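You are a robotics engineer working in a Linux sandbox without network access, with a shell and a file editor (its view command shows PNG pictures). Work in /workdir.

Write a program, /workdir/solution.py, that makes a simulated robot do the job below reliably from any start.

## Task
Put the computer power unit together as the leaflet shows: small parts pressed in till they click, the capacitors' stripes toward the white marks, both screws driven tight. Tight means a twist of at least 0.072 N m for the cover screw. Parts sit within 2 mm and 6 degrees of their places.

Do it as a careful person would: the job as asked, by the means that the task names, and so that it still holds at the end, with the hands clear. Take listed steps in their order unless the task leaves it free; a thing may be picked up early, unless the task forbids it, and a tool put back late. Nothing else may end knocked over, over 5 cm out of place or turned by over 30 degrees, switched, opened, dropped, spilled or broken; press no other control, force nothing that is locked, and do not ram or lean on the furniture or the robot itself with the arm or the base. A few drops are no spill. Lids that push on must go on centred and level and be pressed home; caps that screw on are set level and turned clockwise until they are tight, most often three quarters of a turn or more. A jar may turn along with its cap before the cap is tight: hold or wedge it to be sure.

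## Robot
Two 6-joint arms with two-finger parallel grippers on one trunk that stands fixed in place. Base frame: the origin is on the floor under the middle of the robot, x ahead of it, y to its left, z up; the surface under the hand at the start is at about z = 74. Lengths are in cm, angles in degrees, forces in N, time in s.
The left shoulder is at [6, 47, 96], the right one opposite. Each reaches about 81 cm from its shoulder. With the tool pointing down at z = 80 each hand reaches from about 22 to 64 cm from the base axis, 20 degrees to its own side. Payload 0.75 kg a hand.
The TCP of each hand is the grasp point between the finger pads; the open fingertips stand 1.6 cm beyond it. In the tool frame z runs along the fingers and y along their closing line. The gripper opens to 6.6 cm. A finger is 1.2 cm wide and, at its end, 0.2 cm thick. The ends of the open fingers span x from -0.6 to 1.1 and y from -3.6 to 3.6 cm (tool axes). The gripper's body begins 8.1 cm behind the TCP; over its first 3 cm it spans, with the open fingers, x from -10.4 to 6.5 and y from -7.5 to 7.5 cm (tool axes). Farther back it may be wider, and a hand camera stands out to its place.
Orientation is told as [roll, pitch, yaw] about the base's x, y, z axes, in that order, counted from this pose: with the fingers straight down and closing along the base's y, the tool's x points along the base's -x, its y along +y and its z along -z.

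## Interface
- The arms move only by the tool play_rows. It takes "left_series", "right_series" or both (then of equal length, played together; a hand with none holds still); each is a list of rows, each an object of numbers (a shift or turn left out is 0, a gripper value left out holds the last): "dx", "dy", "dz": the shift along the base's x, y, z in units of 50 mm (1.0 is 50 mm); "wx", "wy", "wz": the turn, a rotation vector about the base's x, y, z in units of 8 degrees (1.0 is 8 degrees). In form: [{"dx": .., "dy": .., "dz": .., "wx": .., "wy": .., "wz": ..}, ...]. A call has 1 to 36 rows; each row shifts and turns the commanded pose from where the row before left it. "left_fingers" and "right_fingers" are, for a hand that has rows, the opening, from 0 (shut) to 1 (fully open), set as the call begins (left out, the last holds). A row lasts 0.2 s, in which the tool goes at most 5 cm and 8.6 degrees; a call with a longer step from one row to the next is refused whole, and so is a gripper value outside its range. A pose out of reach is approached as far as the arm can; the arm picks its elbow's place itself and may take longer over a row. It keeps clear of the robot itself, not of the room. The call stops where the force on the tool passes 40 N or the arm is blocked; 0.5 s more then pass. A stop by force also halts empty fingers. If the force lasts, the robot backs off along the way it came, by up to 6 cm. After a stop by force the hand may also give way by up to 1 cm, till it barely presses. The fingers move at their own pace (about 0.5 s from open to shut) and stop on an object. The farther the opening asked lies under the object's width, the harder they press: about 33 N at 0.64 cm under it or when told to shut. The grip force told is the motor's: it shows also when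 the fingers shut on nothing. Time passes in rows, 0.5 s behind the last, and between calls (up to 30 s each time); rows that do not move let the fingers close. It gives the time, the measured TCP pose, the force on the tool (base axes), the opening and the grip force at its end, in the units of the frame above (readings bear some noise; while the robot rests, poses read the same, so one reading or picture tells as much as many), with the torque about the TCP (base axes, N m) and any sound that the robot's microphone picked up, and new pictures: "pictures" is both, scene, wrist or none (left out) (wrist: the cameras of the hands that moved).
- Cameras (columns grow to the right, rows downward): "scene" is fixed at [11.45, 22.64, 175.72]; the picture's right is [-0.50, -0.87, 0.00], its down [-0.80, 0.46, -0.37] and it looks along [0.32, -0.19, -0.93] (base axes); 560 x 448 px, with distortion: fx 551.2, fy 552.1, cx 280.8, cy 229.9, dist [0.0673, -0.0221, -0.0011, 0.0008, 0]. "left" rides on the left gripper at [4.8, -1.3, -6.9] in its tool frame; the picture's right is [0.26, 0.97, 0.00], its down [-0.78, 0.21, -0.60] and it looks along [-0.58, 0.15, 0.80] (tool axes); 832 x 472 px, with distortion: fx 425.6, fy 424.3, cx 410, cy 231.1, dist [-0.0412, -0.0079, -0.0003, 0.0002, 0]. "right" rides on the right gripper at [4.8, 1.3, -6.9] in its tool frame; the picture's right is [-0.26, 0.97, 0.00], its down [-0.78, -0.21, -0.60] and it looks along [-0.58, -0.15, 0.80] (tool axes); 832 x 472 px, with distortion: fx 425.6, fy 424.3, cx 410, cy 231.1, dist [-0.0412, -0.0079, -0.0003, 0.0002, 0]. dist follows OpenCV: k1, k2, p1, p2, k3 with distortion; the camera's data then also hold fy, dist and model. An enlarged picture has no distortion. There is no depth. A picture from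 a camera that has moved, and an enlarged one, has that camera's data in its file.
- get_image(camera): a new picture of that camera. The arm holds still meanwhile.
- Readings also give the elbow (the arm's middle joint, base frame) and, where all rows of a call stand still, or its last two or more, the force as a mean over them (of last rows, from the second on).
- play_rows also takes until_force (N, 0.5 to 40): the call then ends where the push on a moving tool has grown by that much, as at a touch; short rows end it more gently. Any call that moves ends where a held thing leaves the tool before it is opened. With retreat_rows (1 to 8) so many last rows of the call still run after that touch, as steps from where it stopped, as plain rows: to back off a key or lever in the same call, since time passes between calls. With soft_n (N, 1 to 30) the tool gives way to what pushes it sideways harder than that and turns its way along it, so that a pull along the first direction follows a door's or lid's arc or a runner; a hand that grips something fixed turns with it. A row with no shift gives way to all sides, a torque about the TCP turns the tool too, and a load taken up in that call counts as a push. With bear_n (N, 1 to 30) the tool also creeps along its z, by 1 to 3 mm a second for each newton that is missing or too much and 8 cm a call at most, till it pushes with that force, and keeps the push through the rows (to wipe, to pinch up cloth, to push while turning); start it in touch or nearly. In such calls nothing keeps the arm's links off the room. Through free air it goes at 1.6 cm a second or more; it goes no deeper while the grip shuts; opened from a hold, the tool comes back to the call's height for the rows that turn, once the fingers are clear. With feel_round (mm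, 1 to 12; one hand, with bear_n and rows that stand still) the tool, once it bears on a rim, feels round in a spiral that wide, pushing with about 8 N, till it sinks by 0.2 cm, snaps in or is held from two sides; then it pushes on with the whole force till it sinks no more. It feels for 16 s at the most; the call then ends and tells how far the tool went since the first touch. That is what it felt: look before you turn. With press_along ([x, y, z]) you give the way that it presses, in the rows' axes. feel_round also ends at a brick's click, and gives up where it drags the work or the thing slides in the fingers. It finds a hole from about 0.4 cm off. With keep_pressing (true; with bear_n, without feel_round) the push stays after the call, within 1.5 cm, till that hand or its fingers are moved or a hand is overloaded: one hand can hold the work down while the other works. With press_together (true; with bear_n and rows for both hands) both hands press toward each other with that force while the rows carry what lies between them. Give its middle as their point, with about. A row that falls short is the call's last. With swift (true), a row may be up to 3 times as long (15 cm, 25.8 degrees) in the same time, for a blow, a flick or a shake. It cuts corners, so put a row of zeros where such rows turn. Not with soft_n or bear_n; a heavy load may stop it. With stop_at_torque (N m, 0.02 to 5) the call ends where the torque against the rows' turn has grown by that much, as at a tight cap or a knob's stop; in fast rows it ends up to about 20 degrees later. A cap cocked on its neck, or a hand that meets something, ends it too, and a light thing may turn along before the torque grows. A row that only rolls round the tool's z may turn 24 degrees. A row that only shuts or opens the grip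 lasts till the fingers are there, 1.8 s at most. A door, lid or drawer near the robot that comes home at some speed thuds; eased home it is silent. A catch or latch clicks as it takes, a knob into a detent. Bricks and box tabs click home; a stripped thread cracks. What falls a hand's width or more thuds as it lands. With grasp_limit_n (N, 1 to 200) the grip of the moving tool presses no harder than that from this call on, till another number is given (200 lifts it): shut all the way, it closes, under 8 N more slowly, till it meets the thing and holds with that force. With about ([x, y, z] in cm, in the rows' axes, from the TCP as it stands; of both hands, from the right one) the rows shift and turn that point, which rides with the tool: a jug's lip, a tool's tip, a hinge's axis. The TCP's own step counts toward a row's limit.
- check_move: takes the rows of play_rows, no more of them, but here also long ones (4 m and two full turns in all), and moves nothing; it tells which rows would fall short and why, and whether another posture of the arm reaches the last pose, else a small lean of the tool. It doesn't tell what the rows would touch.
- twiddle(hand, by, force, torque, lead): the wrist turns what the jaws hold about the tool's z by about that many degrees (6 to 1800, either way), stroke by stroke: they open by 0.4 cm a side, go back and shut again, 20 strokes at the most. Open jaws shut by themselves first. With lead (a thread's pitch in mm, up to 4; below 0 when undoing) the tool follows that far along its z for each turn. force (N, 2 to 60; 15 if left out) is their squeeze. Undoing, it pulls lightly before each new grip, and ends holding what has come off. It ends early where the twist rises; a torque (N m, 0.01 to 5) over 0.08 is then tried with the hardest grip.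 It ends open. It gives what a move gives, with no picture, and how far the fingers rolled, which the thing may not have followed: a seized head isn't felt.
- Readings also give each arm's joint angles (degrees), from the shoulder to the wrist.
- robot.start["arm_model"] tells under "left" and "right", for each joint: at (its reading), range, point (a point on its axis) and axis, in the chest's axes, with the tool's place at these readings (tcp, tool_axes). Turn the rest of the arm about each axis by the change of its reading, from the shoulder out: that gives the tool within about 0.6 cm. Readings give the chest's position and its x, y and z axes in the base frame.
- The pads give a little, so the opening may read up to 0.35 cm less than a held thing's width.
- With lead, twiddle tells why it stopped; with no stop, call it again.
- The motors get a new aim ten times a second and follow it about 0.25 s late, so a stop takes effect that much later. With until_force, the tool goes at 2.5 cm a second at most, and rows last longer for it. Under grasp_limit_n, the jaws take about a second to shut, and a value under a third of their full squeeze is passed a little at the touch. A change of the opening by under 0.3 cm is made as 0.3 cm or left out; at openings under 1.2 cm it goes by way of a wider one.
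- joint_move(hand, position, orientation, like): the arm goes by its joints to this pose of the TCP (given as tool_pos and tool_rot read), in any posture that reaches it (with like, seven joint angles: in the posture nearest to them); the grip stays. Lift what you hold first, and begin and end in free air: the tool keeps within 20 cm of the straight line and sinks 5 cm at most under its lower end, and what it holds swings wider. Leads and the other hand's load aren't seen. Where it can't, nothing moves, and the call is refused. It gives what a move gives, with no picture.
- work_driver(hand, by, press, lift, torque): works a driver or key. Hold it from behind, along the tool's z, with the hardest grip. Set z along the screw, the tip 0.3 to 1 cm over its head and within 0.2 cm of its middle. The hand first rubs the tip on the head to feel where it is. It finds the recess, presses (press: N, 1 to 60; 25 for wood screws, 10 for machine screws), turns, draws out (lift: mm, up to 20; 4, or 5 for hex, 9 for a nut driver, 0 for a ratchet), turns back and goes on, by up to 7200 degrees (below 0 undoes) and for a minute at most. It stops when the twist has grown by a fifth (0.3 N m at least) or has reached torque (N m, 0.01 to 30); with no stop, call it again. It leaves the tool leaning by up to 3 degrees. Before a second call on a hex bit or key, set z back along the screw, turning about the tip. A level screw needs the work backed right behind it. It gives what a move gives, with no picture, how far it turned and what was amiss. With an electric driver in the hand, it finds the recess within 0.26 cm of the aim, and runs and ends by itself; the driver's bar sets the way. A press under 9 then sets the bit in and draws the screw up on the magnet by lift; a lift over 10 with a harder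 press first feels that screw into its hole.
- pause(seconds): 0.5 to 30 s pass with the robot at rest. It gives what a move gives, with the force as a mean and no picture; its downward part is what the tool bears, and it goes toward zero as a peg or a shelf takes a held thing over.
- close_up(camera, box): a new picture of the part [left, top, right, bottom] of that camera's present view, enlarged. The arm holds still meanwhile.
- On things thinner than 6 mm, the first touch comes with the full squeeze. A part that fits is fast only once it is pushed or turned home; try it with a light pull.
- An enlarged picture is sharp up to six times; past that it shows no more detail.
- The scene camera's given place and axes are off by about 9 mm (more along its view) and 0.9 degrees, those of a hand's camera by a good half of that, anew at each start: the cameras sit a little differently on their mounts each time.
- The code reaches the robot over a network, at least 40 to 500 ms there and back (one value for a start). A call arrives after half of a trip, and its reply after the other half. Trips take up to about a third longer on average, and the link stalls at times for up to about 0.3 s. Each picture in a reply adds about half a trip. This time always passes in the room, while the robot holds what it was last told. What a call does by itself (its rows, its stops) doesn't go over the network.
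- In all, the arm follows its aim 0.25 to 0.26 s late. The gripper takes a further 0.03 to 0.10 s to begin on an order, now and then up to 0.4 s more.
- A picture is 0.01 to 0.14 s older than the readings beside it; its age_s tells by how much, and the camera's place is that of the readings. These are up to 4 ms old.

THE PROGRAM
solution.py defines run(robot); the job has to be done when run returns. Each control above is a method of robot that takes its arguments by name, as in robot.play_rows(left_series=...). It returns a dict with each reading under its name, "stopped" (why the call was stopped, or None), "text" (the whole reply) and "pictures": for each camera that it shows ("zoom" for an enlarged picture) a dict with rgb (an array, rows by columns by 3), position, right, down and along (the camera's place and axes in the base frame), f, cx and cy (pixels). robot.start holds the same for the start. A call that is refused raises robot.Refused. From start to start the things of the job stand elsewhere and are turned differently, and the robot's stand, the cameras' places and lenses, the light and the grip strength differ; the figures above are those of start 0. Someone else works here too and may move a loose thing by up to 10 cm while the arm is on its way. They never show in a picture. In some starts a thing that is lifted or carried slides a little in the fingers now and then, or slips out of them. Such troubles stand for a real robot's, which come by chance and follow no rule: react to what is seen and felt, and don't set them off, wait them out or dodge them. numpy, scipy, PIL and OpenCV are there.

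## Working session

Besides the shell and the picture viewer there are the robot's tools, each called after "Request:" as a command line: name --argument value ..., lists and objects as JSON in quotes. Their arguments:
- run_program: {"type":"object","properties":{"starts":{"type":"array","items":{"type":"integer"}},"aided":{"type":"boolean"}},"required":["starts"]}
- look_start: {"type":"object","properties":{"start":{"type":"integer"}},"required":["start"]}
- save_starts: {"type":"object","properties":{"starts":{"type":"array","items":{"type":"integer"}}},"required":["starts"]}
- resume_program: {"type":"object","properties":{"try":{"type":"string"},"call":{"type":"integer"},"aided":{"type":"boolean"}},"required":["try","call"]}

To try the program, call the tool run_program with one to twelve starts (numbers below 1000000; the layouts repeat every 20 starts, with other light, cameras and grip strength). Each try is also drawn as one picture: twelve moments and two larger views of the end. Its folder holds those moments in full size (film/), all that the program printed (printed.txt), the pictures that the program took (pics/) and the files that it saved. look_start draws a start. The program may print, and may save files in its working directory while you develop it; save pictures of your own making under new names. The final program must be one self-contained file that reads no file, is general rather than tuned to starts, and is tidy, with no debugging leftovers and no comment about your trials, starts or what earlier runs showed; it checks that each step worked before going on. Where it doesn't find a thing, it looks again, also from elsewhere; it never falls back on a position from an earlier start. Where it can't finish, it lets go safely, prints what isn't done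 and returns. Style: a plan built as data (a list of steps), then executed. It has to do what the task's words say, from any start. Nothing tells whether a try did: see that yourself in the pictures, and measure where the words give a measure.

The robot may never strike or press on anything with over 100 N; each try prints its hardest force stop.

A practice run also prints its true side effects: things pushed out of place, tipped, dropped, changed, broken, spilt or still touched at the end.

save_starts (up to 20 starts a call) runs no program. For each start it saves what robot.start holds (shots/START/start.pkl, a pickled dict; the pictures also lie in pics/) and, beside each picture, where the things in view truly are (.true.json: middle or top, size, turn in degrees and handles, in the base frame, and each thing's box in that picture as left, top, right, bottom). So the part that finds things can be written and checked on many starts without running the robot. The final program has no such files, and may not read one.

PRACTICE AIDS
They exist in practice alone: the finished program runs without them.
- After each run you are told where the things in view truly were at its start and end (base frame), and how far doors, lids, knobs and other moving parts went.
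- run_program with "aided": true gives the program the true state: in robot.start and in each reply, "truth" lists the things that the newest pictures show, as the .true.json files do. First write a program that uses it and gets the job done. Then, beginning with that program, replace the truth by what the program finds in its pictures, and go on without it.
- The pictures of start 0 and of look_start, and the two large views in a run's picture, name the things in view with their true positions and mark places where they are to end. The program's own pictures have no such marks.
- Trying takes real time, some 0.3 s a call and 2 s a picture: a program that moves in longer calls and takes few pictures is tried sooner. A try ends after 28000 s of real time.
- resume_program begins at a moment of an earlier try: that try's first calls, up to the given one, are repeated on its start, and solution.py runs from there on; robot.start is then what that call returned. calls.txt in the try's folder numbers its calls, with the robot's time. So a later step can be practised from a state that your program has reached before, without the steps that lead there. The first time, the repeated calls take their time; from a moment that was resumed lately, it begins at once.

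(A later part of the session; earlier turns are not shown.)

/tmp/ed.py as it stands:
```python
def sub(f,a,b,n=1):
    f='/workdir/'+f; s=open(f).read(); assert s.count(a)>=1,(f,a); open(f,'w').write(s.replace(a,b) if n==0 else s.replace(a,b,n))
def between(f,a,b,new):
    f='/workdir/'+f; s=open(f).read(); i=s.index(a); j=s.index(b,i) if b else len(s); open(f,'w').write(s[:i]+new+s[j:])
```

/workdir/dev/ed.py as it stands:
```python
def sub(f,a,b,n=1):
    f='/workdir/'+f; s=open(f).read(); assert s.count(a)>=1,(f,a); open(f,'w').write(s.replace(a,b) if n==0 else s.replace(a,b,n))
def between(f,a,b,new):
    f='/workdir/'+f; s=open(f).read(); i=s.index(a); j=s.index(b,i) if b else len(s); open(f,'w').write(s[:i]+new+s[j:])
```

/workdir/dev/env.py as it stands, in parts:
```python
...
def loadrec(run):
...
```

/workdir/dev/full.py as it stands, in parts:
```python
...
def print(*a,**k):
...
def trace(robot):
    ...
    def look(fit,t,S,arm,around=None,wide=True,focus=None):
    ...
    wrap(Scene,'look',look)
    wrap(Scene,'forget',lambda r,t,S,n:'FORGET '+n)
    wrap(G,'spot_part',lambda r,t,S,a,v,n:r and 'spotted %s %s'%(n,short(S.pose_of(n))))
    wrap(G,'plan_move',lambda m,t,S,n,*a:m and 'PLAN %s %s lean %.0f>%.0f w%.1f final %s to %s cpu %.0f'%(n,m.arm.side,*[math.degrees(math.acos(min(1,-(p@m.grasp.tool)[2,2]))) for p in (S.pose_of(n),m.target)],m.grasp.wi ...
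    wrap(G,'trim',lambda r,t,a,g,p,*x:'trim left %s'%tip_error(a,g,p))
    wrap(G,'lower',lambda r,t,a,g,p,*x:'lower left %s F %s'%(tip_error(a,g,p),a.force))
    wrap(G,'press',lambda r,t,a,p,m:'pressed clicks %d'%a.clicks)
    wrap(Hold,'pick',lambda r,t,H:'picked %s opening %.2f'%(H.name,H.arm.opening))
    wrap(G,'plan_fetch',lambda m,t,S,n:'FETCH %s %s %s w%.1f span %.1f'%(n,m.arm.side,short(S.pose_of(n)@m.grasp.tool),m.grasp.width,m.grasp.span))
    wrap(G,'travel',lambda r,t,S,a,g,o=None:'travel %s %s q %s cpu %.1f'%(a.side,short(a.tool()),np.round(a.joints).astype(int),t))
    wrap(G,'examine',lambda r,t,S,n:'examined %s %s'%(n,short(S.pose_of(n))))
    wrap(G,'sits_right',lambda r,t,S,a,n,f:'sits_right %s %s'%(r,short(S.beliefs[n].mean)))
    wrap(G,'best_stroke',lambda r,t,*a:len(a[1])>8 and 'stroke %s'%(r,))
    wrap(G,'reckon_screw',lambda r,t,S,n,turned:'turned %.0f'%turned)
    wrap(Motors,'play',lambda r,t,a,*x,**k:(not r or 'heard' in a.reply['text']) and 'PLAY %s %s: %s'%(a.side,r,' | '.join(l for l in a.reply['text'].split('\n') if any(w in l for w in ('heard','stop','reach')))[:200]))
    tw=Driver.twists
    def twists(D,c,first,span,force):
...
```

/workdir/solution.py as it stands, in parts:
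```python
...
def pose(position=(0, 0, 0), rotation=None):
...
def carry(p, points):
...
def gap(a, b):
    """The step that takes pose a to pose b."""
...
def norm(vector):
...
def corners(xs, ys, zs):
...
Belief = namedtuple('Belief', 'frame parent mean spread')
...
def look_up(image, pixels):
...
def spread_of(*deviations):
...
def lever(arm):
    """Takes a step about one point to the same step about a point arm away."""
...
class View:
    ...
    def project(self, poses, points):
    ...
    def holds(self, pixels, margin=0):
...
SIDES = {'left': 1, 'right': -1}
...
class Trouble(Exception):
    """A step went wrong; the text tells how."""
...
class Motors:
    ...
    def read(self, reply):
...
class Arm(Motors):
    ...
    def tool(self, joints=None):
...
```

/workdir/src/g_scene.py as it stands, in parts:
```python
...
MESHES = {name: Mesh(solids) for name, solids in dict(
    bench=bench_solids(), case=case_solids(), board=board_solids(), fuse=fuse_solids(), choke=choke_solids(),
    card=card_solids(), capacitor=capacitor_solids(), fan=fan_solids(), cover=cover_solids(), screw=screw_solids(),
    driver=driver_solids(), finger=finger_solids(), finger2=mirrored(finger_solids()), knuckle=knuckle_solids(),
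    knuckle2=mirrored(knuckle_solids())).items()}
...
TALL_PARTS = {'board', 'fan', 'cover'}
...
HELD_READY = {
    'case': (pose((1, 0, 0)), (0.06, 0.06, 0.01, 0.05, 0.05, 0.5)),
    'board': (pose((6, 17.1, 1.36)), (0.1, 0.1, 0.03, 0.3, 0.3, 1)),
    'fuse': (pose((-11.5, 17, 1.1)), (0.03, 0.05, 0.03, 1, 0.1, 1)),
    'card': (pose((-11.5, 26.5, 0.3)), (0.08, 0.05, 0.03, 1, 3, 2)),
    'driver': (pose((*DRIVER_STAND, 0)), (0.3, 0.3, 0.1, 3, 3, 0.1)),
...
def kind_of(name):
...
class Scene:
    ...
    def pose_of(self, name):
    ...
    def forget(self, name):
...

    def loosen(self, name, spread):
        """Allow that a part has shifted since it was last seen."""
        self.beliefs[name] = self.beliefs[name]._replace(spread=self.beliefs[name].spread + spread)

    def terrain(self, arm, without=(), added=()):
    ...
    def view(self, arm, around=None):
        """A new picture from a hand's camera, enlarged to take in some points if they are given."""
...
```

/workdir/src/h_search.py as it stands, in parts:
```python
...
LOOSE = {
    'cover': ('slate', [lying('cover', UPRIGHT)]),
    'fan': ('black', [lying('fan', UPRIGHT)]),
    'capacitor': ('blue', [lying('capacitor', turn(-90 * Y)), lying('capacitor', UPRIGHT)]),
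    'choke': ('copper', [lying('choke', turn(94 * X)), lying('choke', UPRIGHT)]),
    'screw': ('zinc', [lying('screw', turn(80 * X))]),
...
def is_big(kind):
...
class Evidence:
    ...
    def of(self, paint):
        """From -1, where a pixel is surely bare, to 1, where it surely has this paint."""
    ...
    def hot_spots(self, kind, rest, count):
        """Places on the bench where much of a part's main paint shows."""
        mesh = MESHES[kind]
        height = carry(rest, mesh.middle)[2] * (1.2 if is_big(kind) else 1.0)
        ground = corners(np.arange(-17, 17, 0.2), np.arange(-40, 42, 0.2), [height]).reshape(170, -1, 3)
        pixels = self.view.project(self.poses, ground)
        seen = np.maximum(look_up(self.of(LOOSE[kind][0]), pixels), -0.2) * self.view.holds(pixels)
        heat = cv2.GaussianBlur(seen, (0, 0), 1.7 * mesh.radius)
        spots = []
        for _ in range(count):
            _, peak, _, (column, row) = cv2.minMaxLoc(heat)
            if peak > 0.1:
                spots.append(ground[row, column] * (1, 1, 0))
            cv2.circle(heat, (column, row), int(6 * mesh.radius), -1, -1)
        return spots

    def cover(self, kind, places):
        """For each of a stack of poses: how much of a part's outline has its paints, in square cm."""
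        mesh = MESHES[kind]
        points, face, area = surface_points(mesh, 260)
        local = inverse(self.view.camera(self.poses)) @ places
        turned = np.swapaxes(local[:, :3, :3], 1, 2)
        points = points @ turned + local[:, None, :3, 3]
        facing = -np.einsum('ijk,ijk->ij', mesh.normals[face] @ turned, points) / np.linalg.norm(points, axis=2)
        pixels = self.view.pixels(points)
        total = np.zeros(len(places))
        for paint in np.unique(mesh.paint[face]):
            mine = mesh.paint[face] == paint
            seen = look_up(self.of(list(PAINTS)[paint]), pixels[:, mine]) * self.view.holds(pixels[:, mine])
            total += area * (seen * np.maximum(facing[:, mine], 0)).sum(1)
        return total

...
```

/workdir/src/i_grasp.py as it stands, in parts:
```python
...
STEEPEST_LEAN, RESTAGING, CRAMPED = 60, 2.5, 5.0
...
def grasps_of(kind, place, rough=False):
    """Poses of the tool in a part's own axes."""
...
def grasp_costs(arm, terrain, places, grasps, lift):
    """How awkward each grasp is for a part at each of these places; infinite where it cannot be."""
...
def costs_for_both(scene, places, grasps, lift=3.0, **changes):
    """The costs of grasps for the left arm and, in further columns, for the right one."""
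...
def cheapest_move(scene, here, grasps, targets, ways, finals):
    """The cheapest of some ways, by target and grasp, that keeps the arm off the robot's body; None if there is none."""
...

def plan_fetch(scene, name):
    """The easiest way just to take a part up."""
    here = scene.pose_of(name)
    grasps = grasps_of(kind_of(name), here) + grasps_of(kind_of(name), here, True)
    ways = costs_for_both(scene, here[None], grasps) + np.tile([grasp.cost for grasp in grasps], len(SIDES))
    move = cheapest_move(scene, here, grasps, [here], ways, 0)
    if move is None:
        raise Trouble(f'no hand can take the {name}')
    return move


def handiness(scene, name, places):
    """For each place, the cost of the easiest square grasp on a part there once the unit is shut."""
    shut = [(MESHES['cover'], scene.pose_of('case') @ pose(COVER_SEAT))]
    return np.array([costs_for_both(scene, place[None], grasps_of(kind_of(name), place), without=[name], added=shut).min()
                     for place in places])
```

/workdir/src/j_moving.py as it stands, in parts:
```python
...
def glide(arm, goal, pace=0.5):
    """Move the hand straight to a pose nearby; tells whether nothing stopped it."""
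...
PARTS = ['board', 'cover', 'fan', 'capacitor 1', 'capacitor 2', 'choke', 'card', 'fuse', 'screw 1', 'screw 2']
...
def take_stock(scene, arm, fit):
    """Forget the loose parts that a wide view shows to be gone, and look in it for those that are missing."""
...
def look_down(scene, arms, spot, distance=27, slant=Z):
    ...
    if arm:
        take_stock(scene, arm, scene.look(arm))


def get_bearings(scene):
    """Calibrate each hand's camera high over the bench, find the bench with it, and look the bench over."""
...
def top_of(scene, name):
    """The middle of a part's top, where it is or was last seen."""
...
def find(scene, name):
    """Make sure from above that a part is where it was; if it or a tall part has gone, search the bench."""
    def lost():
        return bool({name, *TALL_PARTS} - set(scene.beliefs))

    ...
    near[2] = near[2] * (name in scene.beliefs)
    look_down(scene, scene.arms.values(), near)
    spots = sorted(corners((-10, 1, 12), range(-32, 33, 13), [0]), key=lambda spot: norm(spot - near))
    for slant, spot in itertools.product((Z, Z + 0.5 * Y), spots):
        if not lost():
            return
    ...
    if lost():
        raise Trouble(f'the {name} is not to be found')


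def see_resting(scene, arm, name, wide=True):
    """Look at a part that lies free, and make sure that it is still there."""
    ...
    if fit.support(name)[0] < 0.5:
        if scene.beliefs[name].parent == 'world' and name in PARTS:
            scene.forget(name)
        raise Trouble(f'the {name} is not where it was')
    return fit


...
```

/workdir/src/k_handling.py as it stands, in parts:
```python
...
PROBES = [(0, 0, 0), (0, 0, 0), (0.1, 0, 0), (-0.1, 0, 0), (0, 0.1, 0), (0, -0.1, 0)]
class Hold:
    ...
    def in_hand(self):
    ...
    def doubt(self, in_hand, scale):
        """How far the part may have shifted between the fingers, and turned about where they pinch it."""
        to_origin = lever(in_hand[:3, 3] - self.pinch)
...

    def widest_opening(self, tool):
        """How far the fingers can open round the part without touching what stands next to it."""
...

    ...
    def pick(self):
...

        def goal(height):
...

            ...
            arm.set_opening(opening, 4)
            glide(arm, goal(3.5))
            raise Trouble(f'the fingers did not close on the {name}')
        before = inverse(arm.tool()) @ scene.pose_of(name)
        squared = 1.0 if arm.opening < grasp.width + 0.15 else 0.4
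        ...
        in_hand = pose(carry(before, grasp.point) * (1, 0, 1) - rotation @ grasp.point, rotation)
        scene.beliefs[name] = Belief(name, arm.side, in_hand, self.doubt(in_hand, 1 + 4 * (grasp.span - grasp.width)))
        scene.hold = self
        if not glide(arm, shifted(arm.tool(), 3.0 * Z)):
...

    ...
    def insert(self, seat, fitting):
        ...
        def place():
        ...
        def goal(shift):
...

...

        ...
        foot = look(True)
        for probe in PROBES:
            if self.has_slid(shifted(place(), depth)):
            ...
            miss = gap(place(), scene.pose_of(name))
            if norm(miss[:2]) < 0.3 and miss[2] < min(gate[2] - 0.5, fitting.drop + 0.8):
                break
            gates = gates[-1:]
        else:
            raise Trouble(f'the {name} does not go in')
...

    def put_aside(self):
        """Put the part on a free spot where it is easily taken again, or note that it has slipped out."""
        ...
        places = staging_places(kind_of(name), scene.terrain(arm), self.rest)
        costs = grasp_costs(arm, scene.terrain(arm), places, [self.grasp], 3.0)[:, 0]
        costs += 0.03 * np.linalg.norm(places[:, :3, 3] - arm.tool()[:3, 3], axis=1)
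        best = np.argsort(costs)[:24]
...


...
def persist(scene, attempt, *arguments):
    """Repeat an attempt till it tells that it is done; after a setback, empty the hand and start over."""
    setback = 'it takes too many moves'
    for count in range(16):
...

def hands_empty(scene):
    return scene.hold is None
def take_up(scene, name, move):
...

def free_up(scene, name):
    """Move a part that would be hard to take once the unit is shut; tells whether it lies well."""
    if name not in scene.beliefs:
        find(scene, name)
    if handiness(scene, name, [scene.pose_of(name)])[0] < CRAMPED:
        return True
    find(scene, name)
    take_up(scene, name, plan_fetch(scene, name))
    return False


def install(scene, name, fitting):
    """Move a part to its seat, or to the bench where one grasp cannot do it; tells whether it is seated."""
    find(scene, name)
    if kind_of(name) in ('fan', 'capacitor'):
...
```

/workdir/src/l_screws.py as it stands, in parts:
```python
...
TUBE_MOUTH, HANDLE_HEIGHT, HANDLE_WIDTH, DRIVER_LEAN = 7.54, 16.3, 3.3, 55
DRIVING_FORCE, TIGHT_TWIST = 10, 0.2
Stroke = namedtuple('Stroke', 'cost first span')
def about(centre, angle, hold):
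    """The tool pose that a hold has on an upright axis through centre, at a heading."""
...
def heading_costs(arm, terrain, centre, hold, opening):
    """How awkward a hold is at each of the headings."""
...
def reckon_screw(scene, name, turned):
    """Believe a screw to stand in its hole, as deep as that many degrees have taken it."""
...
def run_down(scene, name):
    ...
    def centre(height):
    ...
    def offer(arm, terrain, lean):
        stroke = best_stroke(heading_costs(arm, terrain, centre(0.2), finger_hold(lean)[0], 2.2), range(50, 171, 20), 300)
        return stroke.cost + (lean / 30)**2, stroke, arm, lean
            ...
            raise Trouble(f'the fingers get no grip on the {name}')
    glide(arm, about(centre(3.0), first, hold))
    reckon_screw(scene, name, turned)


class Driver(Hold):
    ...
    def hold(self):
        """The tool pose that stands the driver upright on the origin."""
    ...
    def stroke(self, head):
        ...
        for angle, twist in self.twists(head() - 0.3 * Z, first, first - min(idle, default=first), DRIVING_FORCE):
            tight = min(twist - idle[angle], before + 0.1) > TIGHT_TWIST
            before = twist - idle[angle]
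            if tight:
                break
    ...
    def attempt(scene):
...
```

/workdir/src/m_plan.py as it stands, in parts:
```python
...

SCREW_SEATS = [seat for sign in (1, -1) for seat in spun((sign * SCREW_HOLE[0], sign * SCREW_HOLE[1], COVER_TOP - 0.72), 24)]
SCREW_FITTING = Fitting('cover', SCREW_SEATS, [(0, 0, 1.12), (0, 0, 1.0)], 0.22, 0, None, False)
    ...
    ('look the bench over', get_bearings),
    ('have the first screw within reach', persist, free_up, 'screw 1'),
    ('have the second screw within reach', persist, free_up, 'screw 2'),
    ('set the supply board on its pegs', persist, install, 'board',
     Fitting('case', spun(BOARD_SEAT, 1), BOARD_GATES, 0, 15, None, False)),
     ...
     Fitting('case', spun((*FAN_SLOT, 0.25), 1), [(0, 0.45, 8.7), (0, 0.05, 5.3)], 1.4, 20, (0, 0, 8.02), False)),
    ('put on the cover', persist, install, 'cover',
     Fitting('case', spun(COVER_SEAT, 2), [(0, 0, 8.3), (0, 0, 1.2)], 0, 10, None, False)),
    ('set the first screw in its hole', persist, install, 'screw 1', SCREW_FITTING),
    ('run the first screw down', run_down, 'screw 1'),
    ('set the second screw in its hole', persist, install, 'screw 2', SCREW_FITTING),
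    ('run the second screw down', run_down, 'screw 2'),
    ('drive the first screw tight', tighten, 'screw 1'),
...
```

```bash
cd /workdir && export OMP_NUM_THREADS=1 OPENBLAS_NUM_THREADS=1 && python3 - <<'E'
exec(open('/workdir/dev/ed.py').read())
between('src/h_search.py','''        """Places on the bench where much''','''    def cover(self''','''        """Places on the bench where much of a part's main paint shows, in patches rather than in thin lines."""
        mesh = MESHES[kind]
        height = carry(rest, mesh.middle)[2] * (1.2 if is_big(kind) else 1.0)
        ground = corners(np.arange(-16, 16, 0.1), np.arange(-40, 41, 0.1), [height]).reshape(320, -1, 3)
        pixels = self.view.project(self.poses, ground)
        seen = np.maximum(look_up(self.of(LOOSE[kind][0]), pixels), -0.2) * self.view.holds(pixels)
        patches = cv2.morphologyEx(seen, cv2.MORPH_OPEN, cv2.getStructuringElement(cv2.MORPH_ELLIPSE, (5, 5)))
        heat = cv2.GaussianBlur(0.3 * seen + 0.7 * patches, (0, 0), 3.4 * mesh.radius)
        spots = []
        for _ in range(count):
            _, peak, _, (column, row) = cv2.minMaxLoc(heat)
            if peak > 0.08:
                spots.append(ground[row, column] * (1, 1, 0))
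            cv2.circle(heat, (column, row), int(12 * mesh.radius), -1, -1)
        return spots

''')
# slip doubt
between('src/k_handling.py','''        """How far the part may have shifted''','''    def widest_opening''','''        """How far the part may have slid between the fingers, mostly up or down, and turned about where they pinch it."""
        to_origin, slide = lever(in_hand[:3, 3] - self.pinch), np.r_[0.09 * self.arm.tool()[2, :3] * (1, 0, 1), 0, 0, 0]
        return scale**2 * to_origin @ (spread_of(0.02, 0.03, 0.02, 0.7, 3.0, 0.7) + np.outer(slide, slide)) @ to_origin.T

''')
sub('src/k_handling.py',"""        scene.beliefs[name] = Belief(name, arm.side, in_hand, self.doubt(in_hand, 1 + 4 * (grasp.span - grasp.width)))
""","""        doubt = self.doubt(in_hand, 0.7) + spread_of(0.05, 0, 0.05, 0, 0, 0)
        scene.beliefs[name] = Belief(name, arm.side, in_hand, doubt * (1 + 4 * (grasp.span - grasp.width))**2)
""")
sub('src/k_handling.py',"""            glide(arm, goal(3.5))
            raise Trouble(f'the fingers did not close on the {name}')""","""            glide(arm, goal(3.5))
            scene.lose_track(name)
            raise Trouble(f'the fingers did not close on the {name}')""")
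sub('src/j_moving.py',"""        if scene.beliefs[name].parent == 'world' and name in PARTS:
            scene.forget(name)
""","""        scene.lose_track(name)
""")
sub('src/g_scene.py',"""    def loosen(self""","""    def lose_track(self, name):
        \"\"\"Forget a part that lay loose on the bench, so that it is searched for.\"\"\"
        if kind_of(name) in LOOSE and self.beliefs[name].parent == 'world' and (
                name not in HELD_READY or norm(gap(self.pose_of(name), HELD_READY[name][0])[:3]) > 1):
            self.forget(name)

    def loosen(self""")
sub('src/k_handling.py',"""            if norm(miss[:2]) < 0.3 and miss[2] < min(gate[2] - 0.5, fitting.drop + 0.8):
                break
            gates = gates[-1:]
""","""            depth_needed = 0.3 if fitting.snaps and tries and norm(miss[:2]) < 0.12 else 0.5
            if norm(miss[:2]) < 0.3 and miss[2] < min(gate[2] - depth_needed, fitting.drop + 0.8):
                break
            gates = gates[-1:]
""")
sub('src/k_handling.py',"for probe in PROBES:","for tries, probe in enumerate(PROBES):")
sub('src/k_handling.py',"""        costs = grasp_costs(arm, scene.terrain(arm), places, [self.grasp], 3.0)[:, 0]
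""","""        costs = np.min([grasp_costs(arm, scene.terrain(arm), pose(height * Z) @ places, [self.grasp], 3.0)[:, 0] + 10 * height
                        for height in (0.4, 0.8, 1.3)], 0)
""")
between('src/k_handling.py',"    setback = 'it takes too many moves'","def hands_empty",'''    setbacks = []
    for count in range(20):
        try:
            if scene.hold and count:
                scene.hold.put_aside()
            if attempt(scene, *arguments):
                return
        except Trouble as trouble:
            print(f'Setback: {trouble}.')
            setbacks.append(str(trouble))
            if setbacks.count(str(trouble)) > 3:
                raise
    raise Trouble('it takes too many moves')


''')
between('src/k_handling.py',"def free_up(","def install(",'''def free_up(scene, name):
    """Take up a part that would be hard to get at once the unit is shut; tells whether there is nothing to be done."""
    if name not in scene.beliefs:
        find(scene, name)
    if handiness(scene, name, [scene.pose_of(name)])[0] < CRAMPED:
        return True
    find(scene, name)
    move = plan_fetch(scene, name)
    if move:
        take_up(scene, name, move)
    return not move


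''')
sub('src/k_handling.py',"""    if move is None:
        take_up(scene, name, plan_fetch(scene, name))
        return False
""","""    if not move:
        move = plan_fetch(scene, name)
        if not move:
            raise Trouble(f'no hand can take the {name}')
        take_up(scene, name, move)
        return False
""")
between('src/i_grasp.py',"def plan_fetch","def handiness",'''def plan_fetch(scene, name):
    """The easiest way just to take a part up, if there is one."""
    here = scene.pose_of(name)
    grasps = grasps_of(kind_of(name), here) + grasps_of(kind_of(name), here, True)
    ways = costs_for_both(scene, here[None], grasps) + np.tile([grasp.cost for grasp in grasps], len(SIDES))
    return cheapest_move(scene, here, grasps, [here], ways, 0)


''')
sub('src/i_grasp.py',"""    return np.array([costs_for_both(scene, place[None], grasps_of(kind_of(name), place), without=[name], added=shut).min()""",
"""    gone = [name, 'board', 'fan', 'cover']
    return np.array([costs_for_both(scene, place[None], grasps_of(kind_of(name), place), without=gone, added=shut).min()""")
sub('src/j_moving.py',"""        take_stock(scene, arm, scene.look(arm))

""","""        take_stock(scene, arm, scene.look(arm))
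    return arm

""")
sub('src/j_moving.py',"""        return bool({name, *TALL_PARTS} - set(scene.beliefs))""","""        return sorted({name, *TALL_PARTS} - set(scene.beliefs))""")
sub('src/j_moving.py',"""    look_down(scene, scene.arms.values(), near)
""","""    arm = look_down(scene, scene.arms.values(), near)
    if arm and name in scene.beliefs and norm(top_of(scene, name) - near) < 1 and not is_big(kind_of(name)):
        with contextlib.suppress(Trouble):
            see_resting(scene, arm, name, False)
""")
sub('src/j_moving.py',"raise Trouble(f'the {name} is not to be found')","raise Trouble(f'the {lost()[0]} is not to be found')")
sub('src/l_screws.py',"heading_costs(arm, terrain, centre(0.2), finger_hold","heading_costs(arm, terrain, centre(0.5), finger_hold")
sub('src/l_screws.py',"""    glide(arm, about(centre(3.0), first, hold))
    reckon_screw(scene, name, turned)
""","""    glide(arm, about(centre(3.0), first, hold))
    reckon_screw(scene, name, turned)
    return True
""")
sub('src/m_plan.py',"('run the first screw down', run_down,","('run the first screw down', persist, run_down,")
sub('src/m_plan.py',"('run the second screw down', run_down,","('run the second screw down', persist, run_down,")
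E
sed -i "s/lambda m,t,S,n:'FETCH/lambda m,t,S,n:m and 'FETCH/" dev/full.py; python3 dev/mk.py 037_start15 s13 && python3 -c "import ast;ast.parse(open('solution.py').read())"; grep -n "^    ('" src/m_plan.py | wc -l
```

```text
resume at call 952
18
```

Request:
resume_program --try "037_start15" --call 952

```text
start 15: the program ran to its end; ended at 2631 s after 392 calls; force stops 1, the hardest at 40 N; side effects: none; picture: runs/038_start15/film.png
truly, at the start (base frame, cm): supply board middle [48.5, 17.6, 78.6], turned -90.0 degrees; case fan middle [55.8, 32.0, 79.2], turned -9.0 degrees; supply cover middle [43.4, -17.6, 79.8], turned 83.0 degrees; ceramic fuse middle [31.0, 17.5, 76.3], turned -90.0 degrees; copper choke middle [36.5, 22.4, 76.1], turned 108.0 degrees; control card middle [31.0, 27.0, 77.8], turned -90.0 degrees; capacitor middle [42.8, 29.7, 76.3], turned 163.0 degrees; capacitor middle [53.6, 1.5, 76.3], turned 153.0 degrees; cover screw middle [29.3, 20.7, 75.5], turned -61.0 degrees; cover screw middle [29.8, -13.8, 75.5], turned -153.0 degrees; steel supply case middle [43.5, 0.4, 79.3], turned -90.0 degrees; brown work board middle [42.5, 0.5, 78.3], turned -90.0 degrees; cross screwdriver middle [33.8, -30.9, 85.4], turned -114.0 degrees
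truly, at the end (base frame, cm): supply cover middle [43.5, 0.5, 80.5], turned 90.0 degrees; cover screw middle [48.3, -5.9, 83.3], turned -152.0 degrees; cover screw middle [38.7, 6.9, 83.3], turned 9.0 degrees; cross screwdriver middle [33.6, -30.6, 85.4], turned -93.0 degrees
calls 392 pics 58 real 952 s, robot 933 s
```

```bash
cd /workdir && sed -n '/SNAP s14/,$p' runs/038_start15/trace.txt | cut -c1-210 | grep -v "trim left" | head -90; tail -5 runs/038_start15/printed.txt
```

```text
SNAP s14 call 1161
Done: run the second screw down.
  [1164 t2350] travel right (-8.35 -40.55 29.03|-116 134 30) q [  6  -5 102  10  97 -73] cpu 0.1
  [1166 t2350] look rwz reg 0.83/1006 driver 0.82/280 (-10.02 -30.88 -0.19|1 2 0) pic 24
  [1167 t2356] travel right (-8.57 -31.01 20.16|-154 14 83) q [  19   30   86   20  118 -148] cpu 0.1
  [1169 t2356] look rwz reg 0.00/0 driver 0.80/400 (-9.97 -30.89 -0.16|1 2 0) pic 26
  [1171 t2360] look rz reg 0.00/0 driver 0.80/181 (-9.98 -30.92 -0.16|1 2 0) pic 27
  [1179 t2373] look rz reg 0.00/0 driver 0.73/191 (-10.02 -31.03 2.68|1 2 1) pic 28
  [1179 t2373] picked driver opening 3.01
  [1179 t2373] stroke Stroke(cost=np.float64(5.339840648961662), first=np.int64(105), span=100)
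  [1181 t2381] travel right (-3.79 6.54 27.22|-108 83 57) q [ 47  41  51  46  66 -69] cpu 0.1
  [1201 t2402] twists from 105 F 0.0 [0.13 0.16 0.15 0.15 0.09 0.12 0.01 0.07 0.02 0.07 0.14 0.13 0.12 0.11 0.13 0.13 0.1  0.05 0.15 0.15]
  [1206 t2413] look lwz reg 0.81/1611 driver 0.83/185 (-4.84 6.34 10.51|-0 0 -65) pic 30
  [1210 t2419] look lwz reg 0.83/1715 driver 0.87/164 (-4.74 6.33 10.56|-0 0 -65) pic 32
  [1216 t2428] look lz reg 0.85/927 driver 0.91/77 (-4.74 6.48 9.24|-1 1 -65) pic 33
  [1220 t2433] look lz reg 0.85/908 driver 0.90/78 (-4.73 6.49 9.14|-1 0 -65) pic 34
  [1221 t2436] lower left [-0.39 -0.27 -0.51  0.24 -0.36  0.2 ] F [-2.5 -2.8  2.1]
  [1223 t2437] look lz reg 0.84/886 driver 0.91/78 (-4.45 6.71 8.97|-0 0 -65) pic 35
  [1226 t2440] look lz reg 0.84/886 driver 0.90/77 (-4.51 6.64 9.87|1 0 -66) pic 36
  [1238 t2457] look lz reg 0.85/853 driver 0.90/76 (-4.84 6.41 9.52|-0 0 -65) pic 37
  [1242 t2462] look lz reg 0.85/859 driver 0.91/82 (-4.84 6.42 8.82|-1 0 -66) pic 38
  [1243 t2465] lower left [-0.02 -0.07 -0.35  0.39  0.12 -0.59] F [2.  0.4 3.6]
  [1245 t2466] look lz reg 0.85/844 driver 0.90/78 (-4.80 6.41 8.78|-0 -0 -65) pic 39
  [1248 t2469] look lz reg 0.86/849 driver 0.90/80 (-4.85 6.43 8.82|0 -2 -64) pic 40
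  [1248 t2469] seated [-0.05  0.02 -0.04]
  [1255 t2482] twists from 105 F 10 [0.12 0.22 0.26 0.23 0.34 0.35]
  [1257 t2486] STROKE (True, np.int64(30))
SNAP s15 call 1257
Done: drive the first screw tight.
  [1257 t2486] stroke Stroke(cost=np.float64(9.047716950034458), first=np.int64(115), span=60)
  [1259 t2490] travel right (5.81 -6.41 26.80|-116 75 62) q [ 30  51  33  50  93 -79] cpu 0.1
  [1271 t2503] twists from 115 F 0.0 [0.01 0.13 0.2  0.15 0.2  0.13 0.16 0.15 0.1  0.13 0.14 0.11]
  [1276 t2513] look lwz reg 0.77/1828 driver 0.79/163 (4.82 -6.03 10.08|1 1 -55) pic 42
  [1280 t2518] look lwz reg 0.85/1405 driver 0.81/171 (4.82 -6.03 9.99|1 1 -56) pic 44
  [1284 t2524] look lz reg 0.85/757 driver 0.85/80 (4.92 -6.43 9.27|0 1 -55) pic 45
  [1290 t2532] look lz reg 0.85/736 driver 0.87/80 (4.86 -6.44 9.23|0 1 -55) pic 46
  [1291 t2534] lower left [-0.3  -0.11 -0.44 -1.01 -0.34 -0.4 ] F [3.1 0.9 4. ]
  [1293 t2535] look lz reg 0.85/747 driver 0.87/80 (5.13 -6.28 8.88|1 1 -55) pic 47
  [1296 t2538] look lz reg 0.86/740 driver 0.86/74 (4.95 -6.60 9.73|-0 0 -56) pic 48
  [1301 t2544] look lz reg 0.85/750 driver 0.89/77 (4.83 -6.39 9.12|0 1 -56) pic 49
  [1307 t2552] look lz reg 0.85/744 driver 0.88/82 (4.72 -6.44 8.99|-0 1 -55) pic 50
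  [1308 t2554] lower left [-0.04 -0.03 -0.24  0.11 -0.5   0.02] F [-9.4 -5.4 -0.1]
  [1310 t2556] look lz reg 0.85/752 driver 0.90/77 (4.81 -6.46 8.55|-1 1 -56) pic 51
  [1313 t2559] look lz reg 0.85/760 driver 0.89/78 (4.81 -6.46 8.55|-0 -0 -55) pic 52
  [1313 t2559] seated [ 0.01 -0.01 -0.33]
  [1318 t2569] twists from 115 F 10 [0.17 0.33 0.35 0.39]
  [1320 t2572] STROKE (True, np.int64(20))
SNAP s16 call 1320
Done: drive the second screw tight.
  [1321 t2576] travel right (-8.99 -30.64 25.86|-157 15 78) q [  20   24   82   21  123 -143] cpu 0.0
  [1325 t2584] look lwz reg 0.85/467 driver 0.86/161 (-9.60 -30.87 9.44|-0 -2 -1) pic 54
  [1330 t2591] look lwz reg 0.83/859 driver 0.88/155 (-9.57 -30.98 9.45|-0 -2 -1) pic 56
  [1334 t2598] lower left [-0.    0.01 -0.06  0.15 -0.98 -0.25] F [0.2 1.2 1.9]
  [1336 t2599] look lz reg 0.80/294 driver 0.90/91 (-10.19 -30.99 6.63|-0 1 -1) pic 57
  [1340 t2615] lower left [ 0.19  0.01 -0.2  -0.46 -0.72  0.  ] F [-3.6 -1.7  6.3]
SNAP s17 call 1343
Done: put the driver back.
calls 392 pics 58 real 952 s, robot 933 s
calls 392 pics 58 real 952 s, robot 933 s
```

View /workdir/runs/038_start15/film.png

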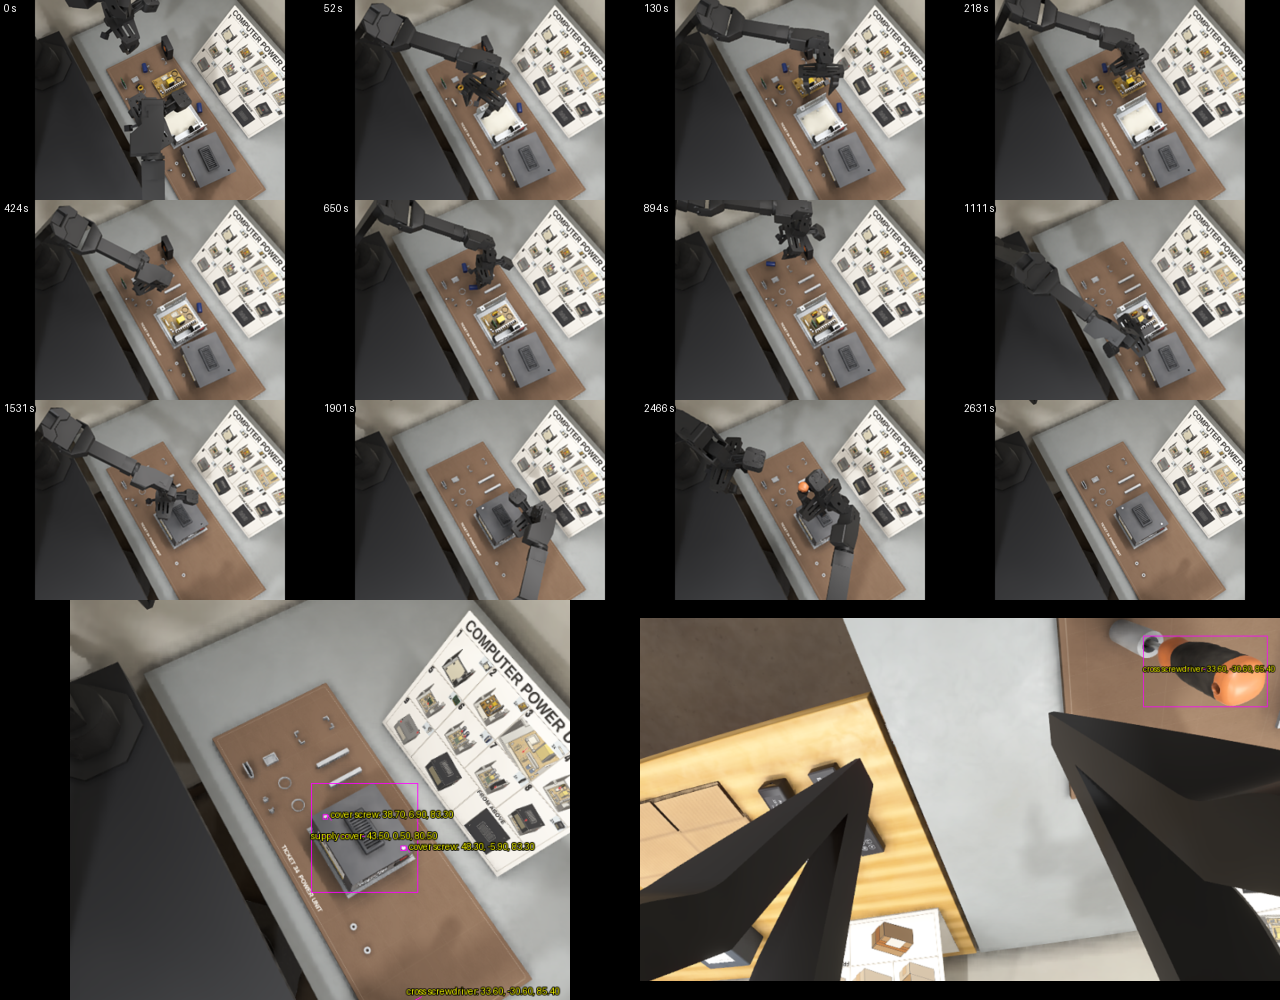

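```bash
cd /workdir; for r in 031 032 033 034 035; do echo == $r; grep -i "mz\|moment\|twist\|crack" runs/${r}_start0/printed.txt | cut -c1-260 | head -8; done
```

```text
== 031
== 032
== 033
== 034
    ok=swing(z0-10*k,z0-10*k-10,-0.35,10); m=a.reply['right_moment']; e=extra(a); print(' ',s,k,ok,'%.0f'%gap(goal(az,0),a.tool())[5],a.force,m,e,*look()[2:])
== 035
```

```bash
cd /workdir && cut -c1-170 runs/035_start0/printed.txt | tail -32; grep -n "1257\|1255\|1254" runs/038_start15/calls.txt | head -3; python3 - <<'E'
exec(open('/workdir/dev/t.py').read())
R=loadrec('038_start15'); b=R['base']
for c in list(range(1181,1189))+list(range(1248,1257))+list(range(1259,1264))+list(range(1313,1320)):
    n,k,r=R['log'][c-b]
    if 'right_series' in k: print(c,r['right_tool_rot'],r['right_force'],r['right_moment'],r['right_gripper_width'])
E
```

```text
calls 16 pics 5 real 24 s, robot 22 s
699:699 1254.2 s play_rows
700:700 1255.7 s play_rows
701:701 1257.8 s play_rows
1181 [3.2, -49.7, 98.5] [14.2, 14.9, -0.3] [0.02, 0.01, 0.13] 3.01
1182 [2.0, -50.2, 94.7] [12.9, 13.0, -0.9] [0.02, 0.07, 0.16] 3.01
1183 [1.5, -50.0, 90.5] [12.8, 12.5, -0.2] [0.01, 0.07, 0.15] 3.01
1184 [1.2, -50.8, 85.3] [10.9, 12.6, -0.6] [-0.06, 0.06, 0.15] 3.01
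1185 [0.4, -50.9, 81.6] [11.2, 11.8, -1.5] [-0.08, 0.05, 0.09] 3.01
1186 [-0.7, -51.1, 76.7] [10.0, 11.3, -0.6] [-0.07, 0.06, 0.12] 3.01
1187 [-0.7, -51.5, 71.8] [8.8, 13.8, -0.9] [-0.17, 0.11, 0.01] 3.01
1188 [-1.5, -51.8, 67.2] [9.7, 13.2, -1.4] [-0.11, 0.06, 0.07] 3.01
1249 [1.5, -49.8, 100.9] [7.9, 8.9, 11.2] [0.1, 0.04, 0.12] 2.99
1250 [2.6, -50.4, 94.9] [8.3, 7.6, 9.4] [-0.01, -0.05, 0.22] 2.99
1251 [0.0, -50.1, 92.5] [5.3, 5.8, 9.3] [0.15, 0.14, 0.26] 2.99
1252 [-0.1, -50.4, 87.2] [6.9, 9.2, 9.3] [0.2, 0.09, 0.23] 2.99
1253 [-0.8, -50.9, 83.6] [6.1, 6.4, 8.1] [0.01, 0.21, 0.34] 2.99
1254 [-0.5, -51.4, 77.5] [5.0, 5.1, 7.5] [-0.19, 0.18, 0.35] 2.99
1255 [0.1, -52.2, 76.2] [2.3, 5.1, -2.0] [-0.31, 0.04, 0.35] 2.99
1256 [0.2, -52.3, 75.5] [-0.6, 0.0, -6.0] [-0.01, -0.22, 0.02] 2.99
1259 [7.8, -49.6, 104.7] [8.1, 5.0, -2.5] [-0.11, 0.01, 0.01] 2.99
1260 [5.0, -49.8, 102.1] [19.4, 10.1, 0.5] [-0.07, 0.0, 0.13] 2.99
1261 [4.6, -49.8, 97.6] [16.6, 9.6, 1.4] [-0.09, -0.08, 0.2] 2.99
1262 [4.4, -49.9, 93.2] [15.7, 8.7, 0.2] [-0.16, -0.07, 0.15] 2.99
1263 [3.9, -50.4, 88.7] [14.5, 7.8, -1.2] [-0.11, -0.04, 0.2] 2.99
1314 [6.3, -45.3, 106.3] [10.8, 6.7, 9.7] [0.21, 0.41, 0.17] 2.97
1315 [5.7, -45.9, 101.6] [12.0, 6.0, 9.4] [-0.18, 0.24, 0.33] 2.97
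1316 [5.7, -46.3, 96.9] [13.5, 5.2, 5.7] [-0.1, -0.04, 0.35] 2.97
1317 [5.3, -46.9, 92.0] [12.2, 5.0, 6.3] [-0.23, -0.08, 0.39] 2.97
1318 [6.9, -48.7, 89.9] [5.5, 0.3, -6.8] [-0.4, -0.44, 0.22] 2.97
1319 [7.3, -48.7, 89.6] [1.2, -0.3, -6.7] [0.08, -0.09, -0.01] 2.97
```

```bash
cd /workdir && python3 - <<'E'
exec(open('/workdir/dev/ed.py').read())
sub('src/l_screws.py',"DRIVING_FORCE, TIGHT_TWIST = 10, 0.2","DRIVING_FORCE, TIGHT_TWIST = 10, 0.25")
sub('src/l_screws.py',"""            tight = min(twist - idle[angle], before + 0.1) > TIGHT_TWIST
            before = twist - idle[angle]
""","""            twist -= max(idle[angle], np.median(list(idle.values())))
            tight, before = min(twist, before + 0.1) > TIGHT_TWIST, twist
""")
sub('src/m_plan.py',"""    ('have the first screw within reach', persist, free_up, 'screw 1'),
    ('have the second screw within reach', persist, free_up, 'screw 2'),
""","""    ('have the screws within reach', persist, free_up, SCREWS),
""")
sub('src/m_plan.py',"""    ('put on the cover',""","""    ('have the screws within reach still', persist, free_up, SCREWS),
    ('put on the cover',""")
sub('src/m_plan.py',"SCREW_SEATS = ","SCREWS = ['screw 1', 'screw 2']\nSCREW_SEATS = ")
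between('src/k_handling.py',"def free_up(","def install(",'''def free_up(scene, names):
    """Take up a part that would be hard to get at once the unit is shut; tells whether none is left that can be."""
    for name in names:
        if name not in scene.beliefs:
            find(scene, name)
        if handiness(scene, name, [scene.pose_of(name)])[0] > CRAMPED:
            find(scene, name)
            move = plan_fetch(scene, name)
            if move:
                take_up(scene, name, move)
                return False
    return True


''')
E
python3 dev/mk.py
```

```text
(no output)
```

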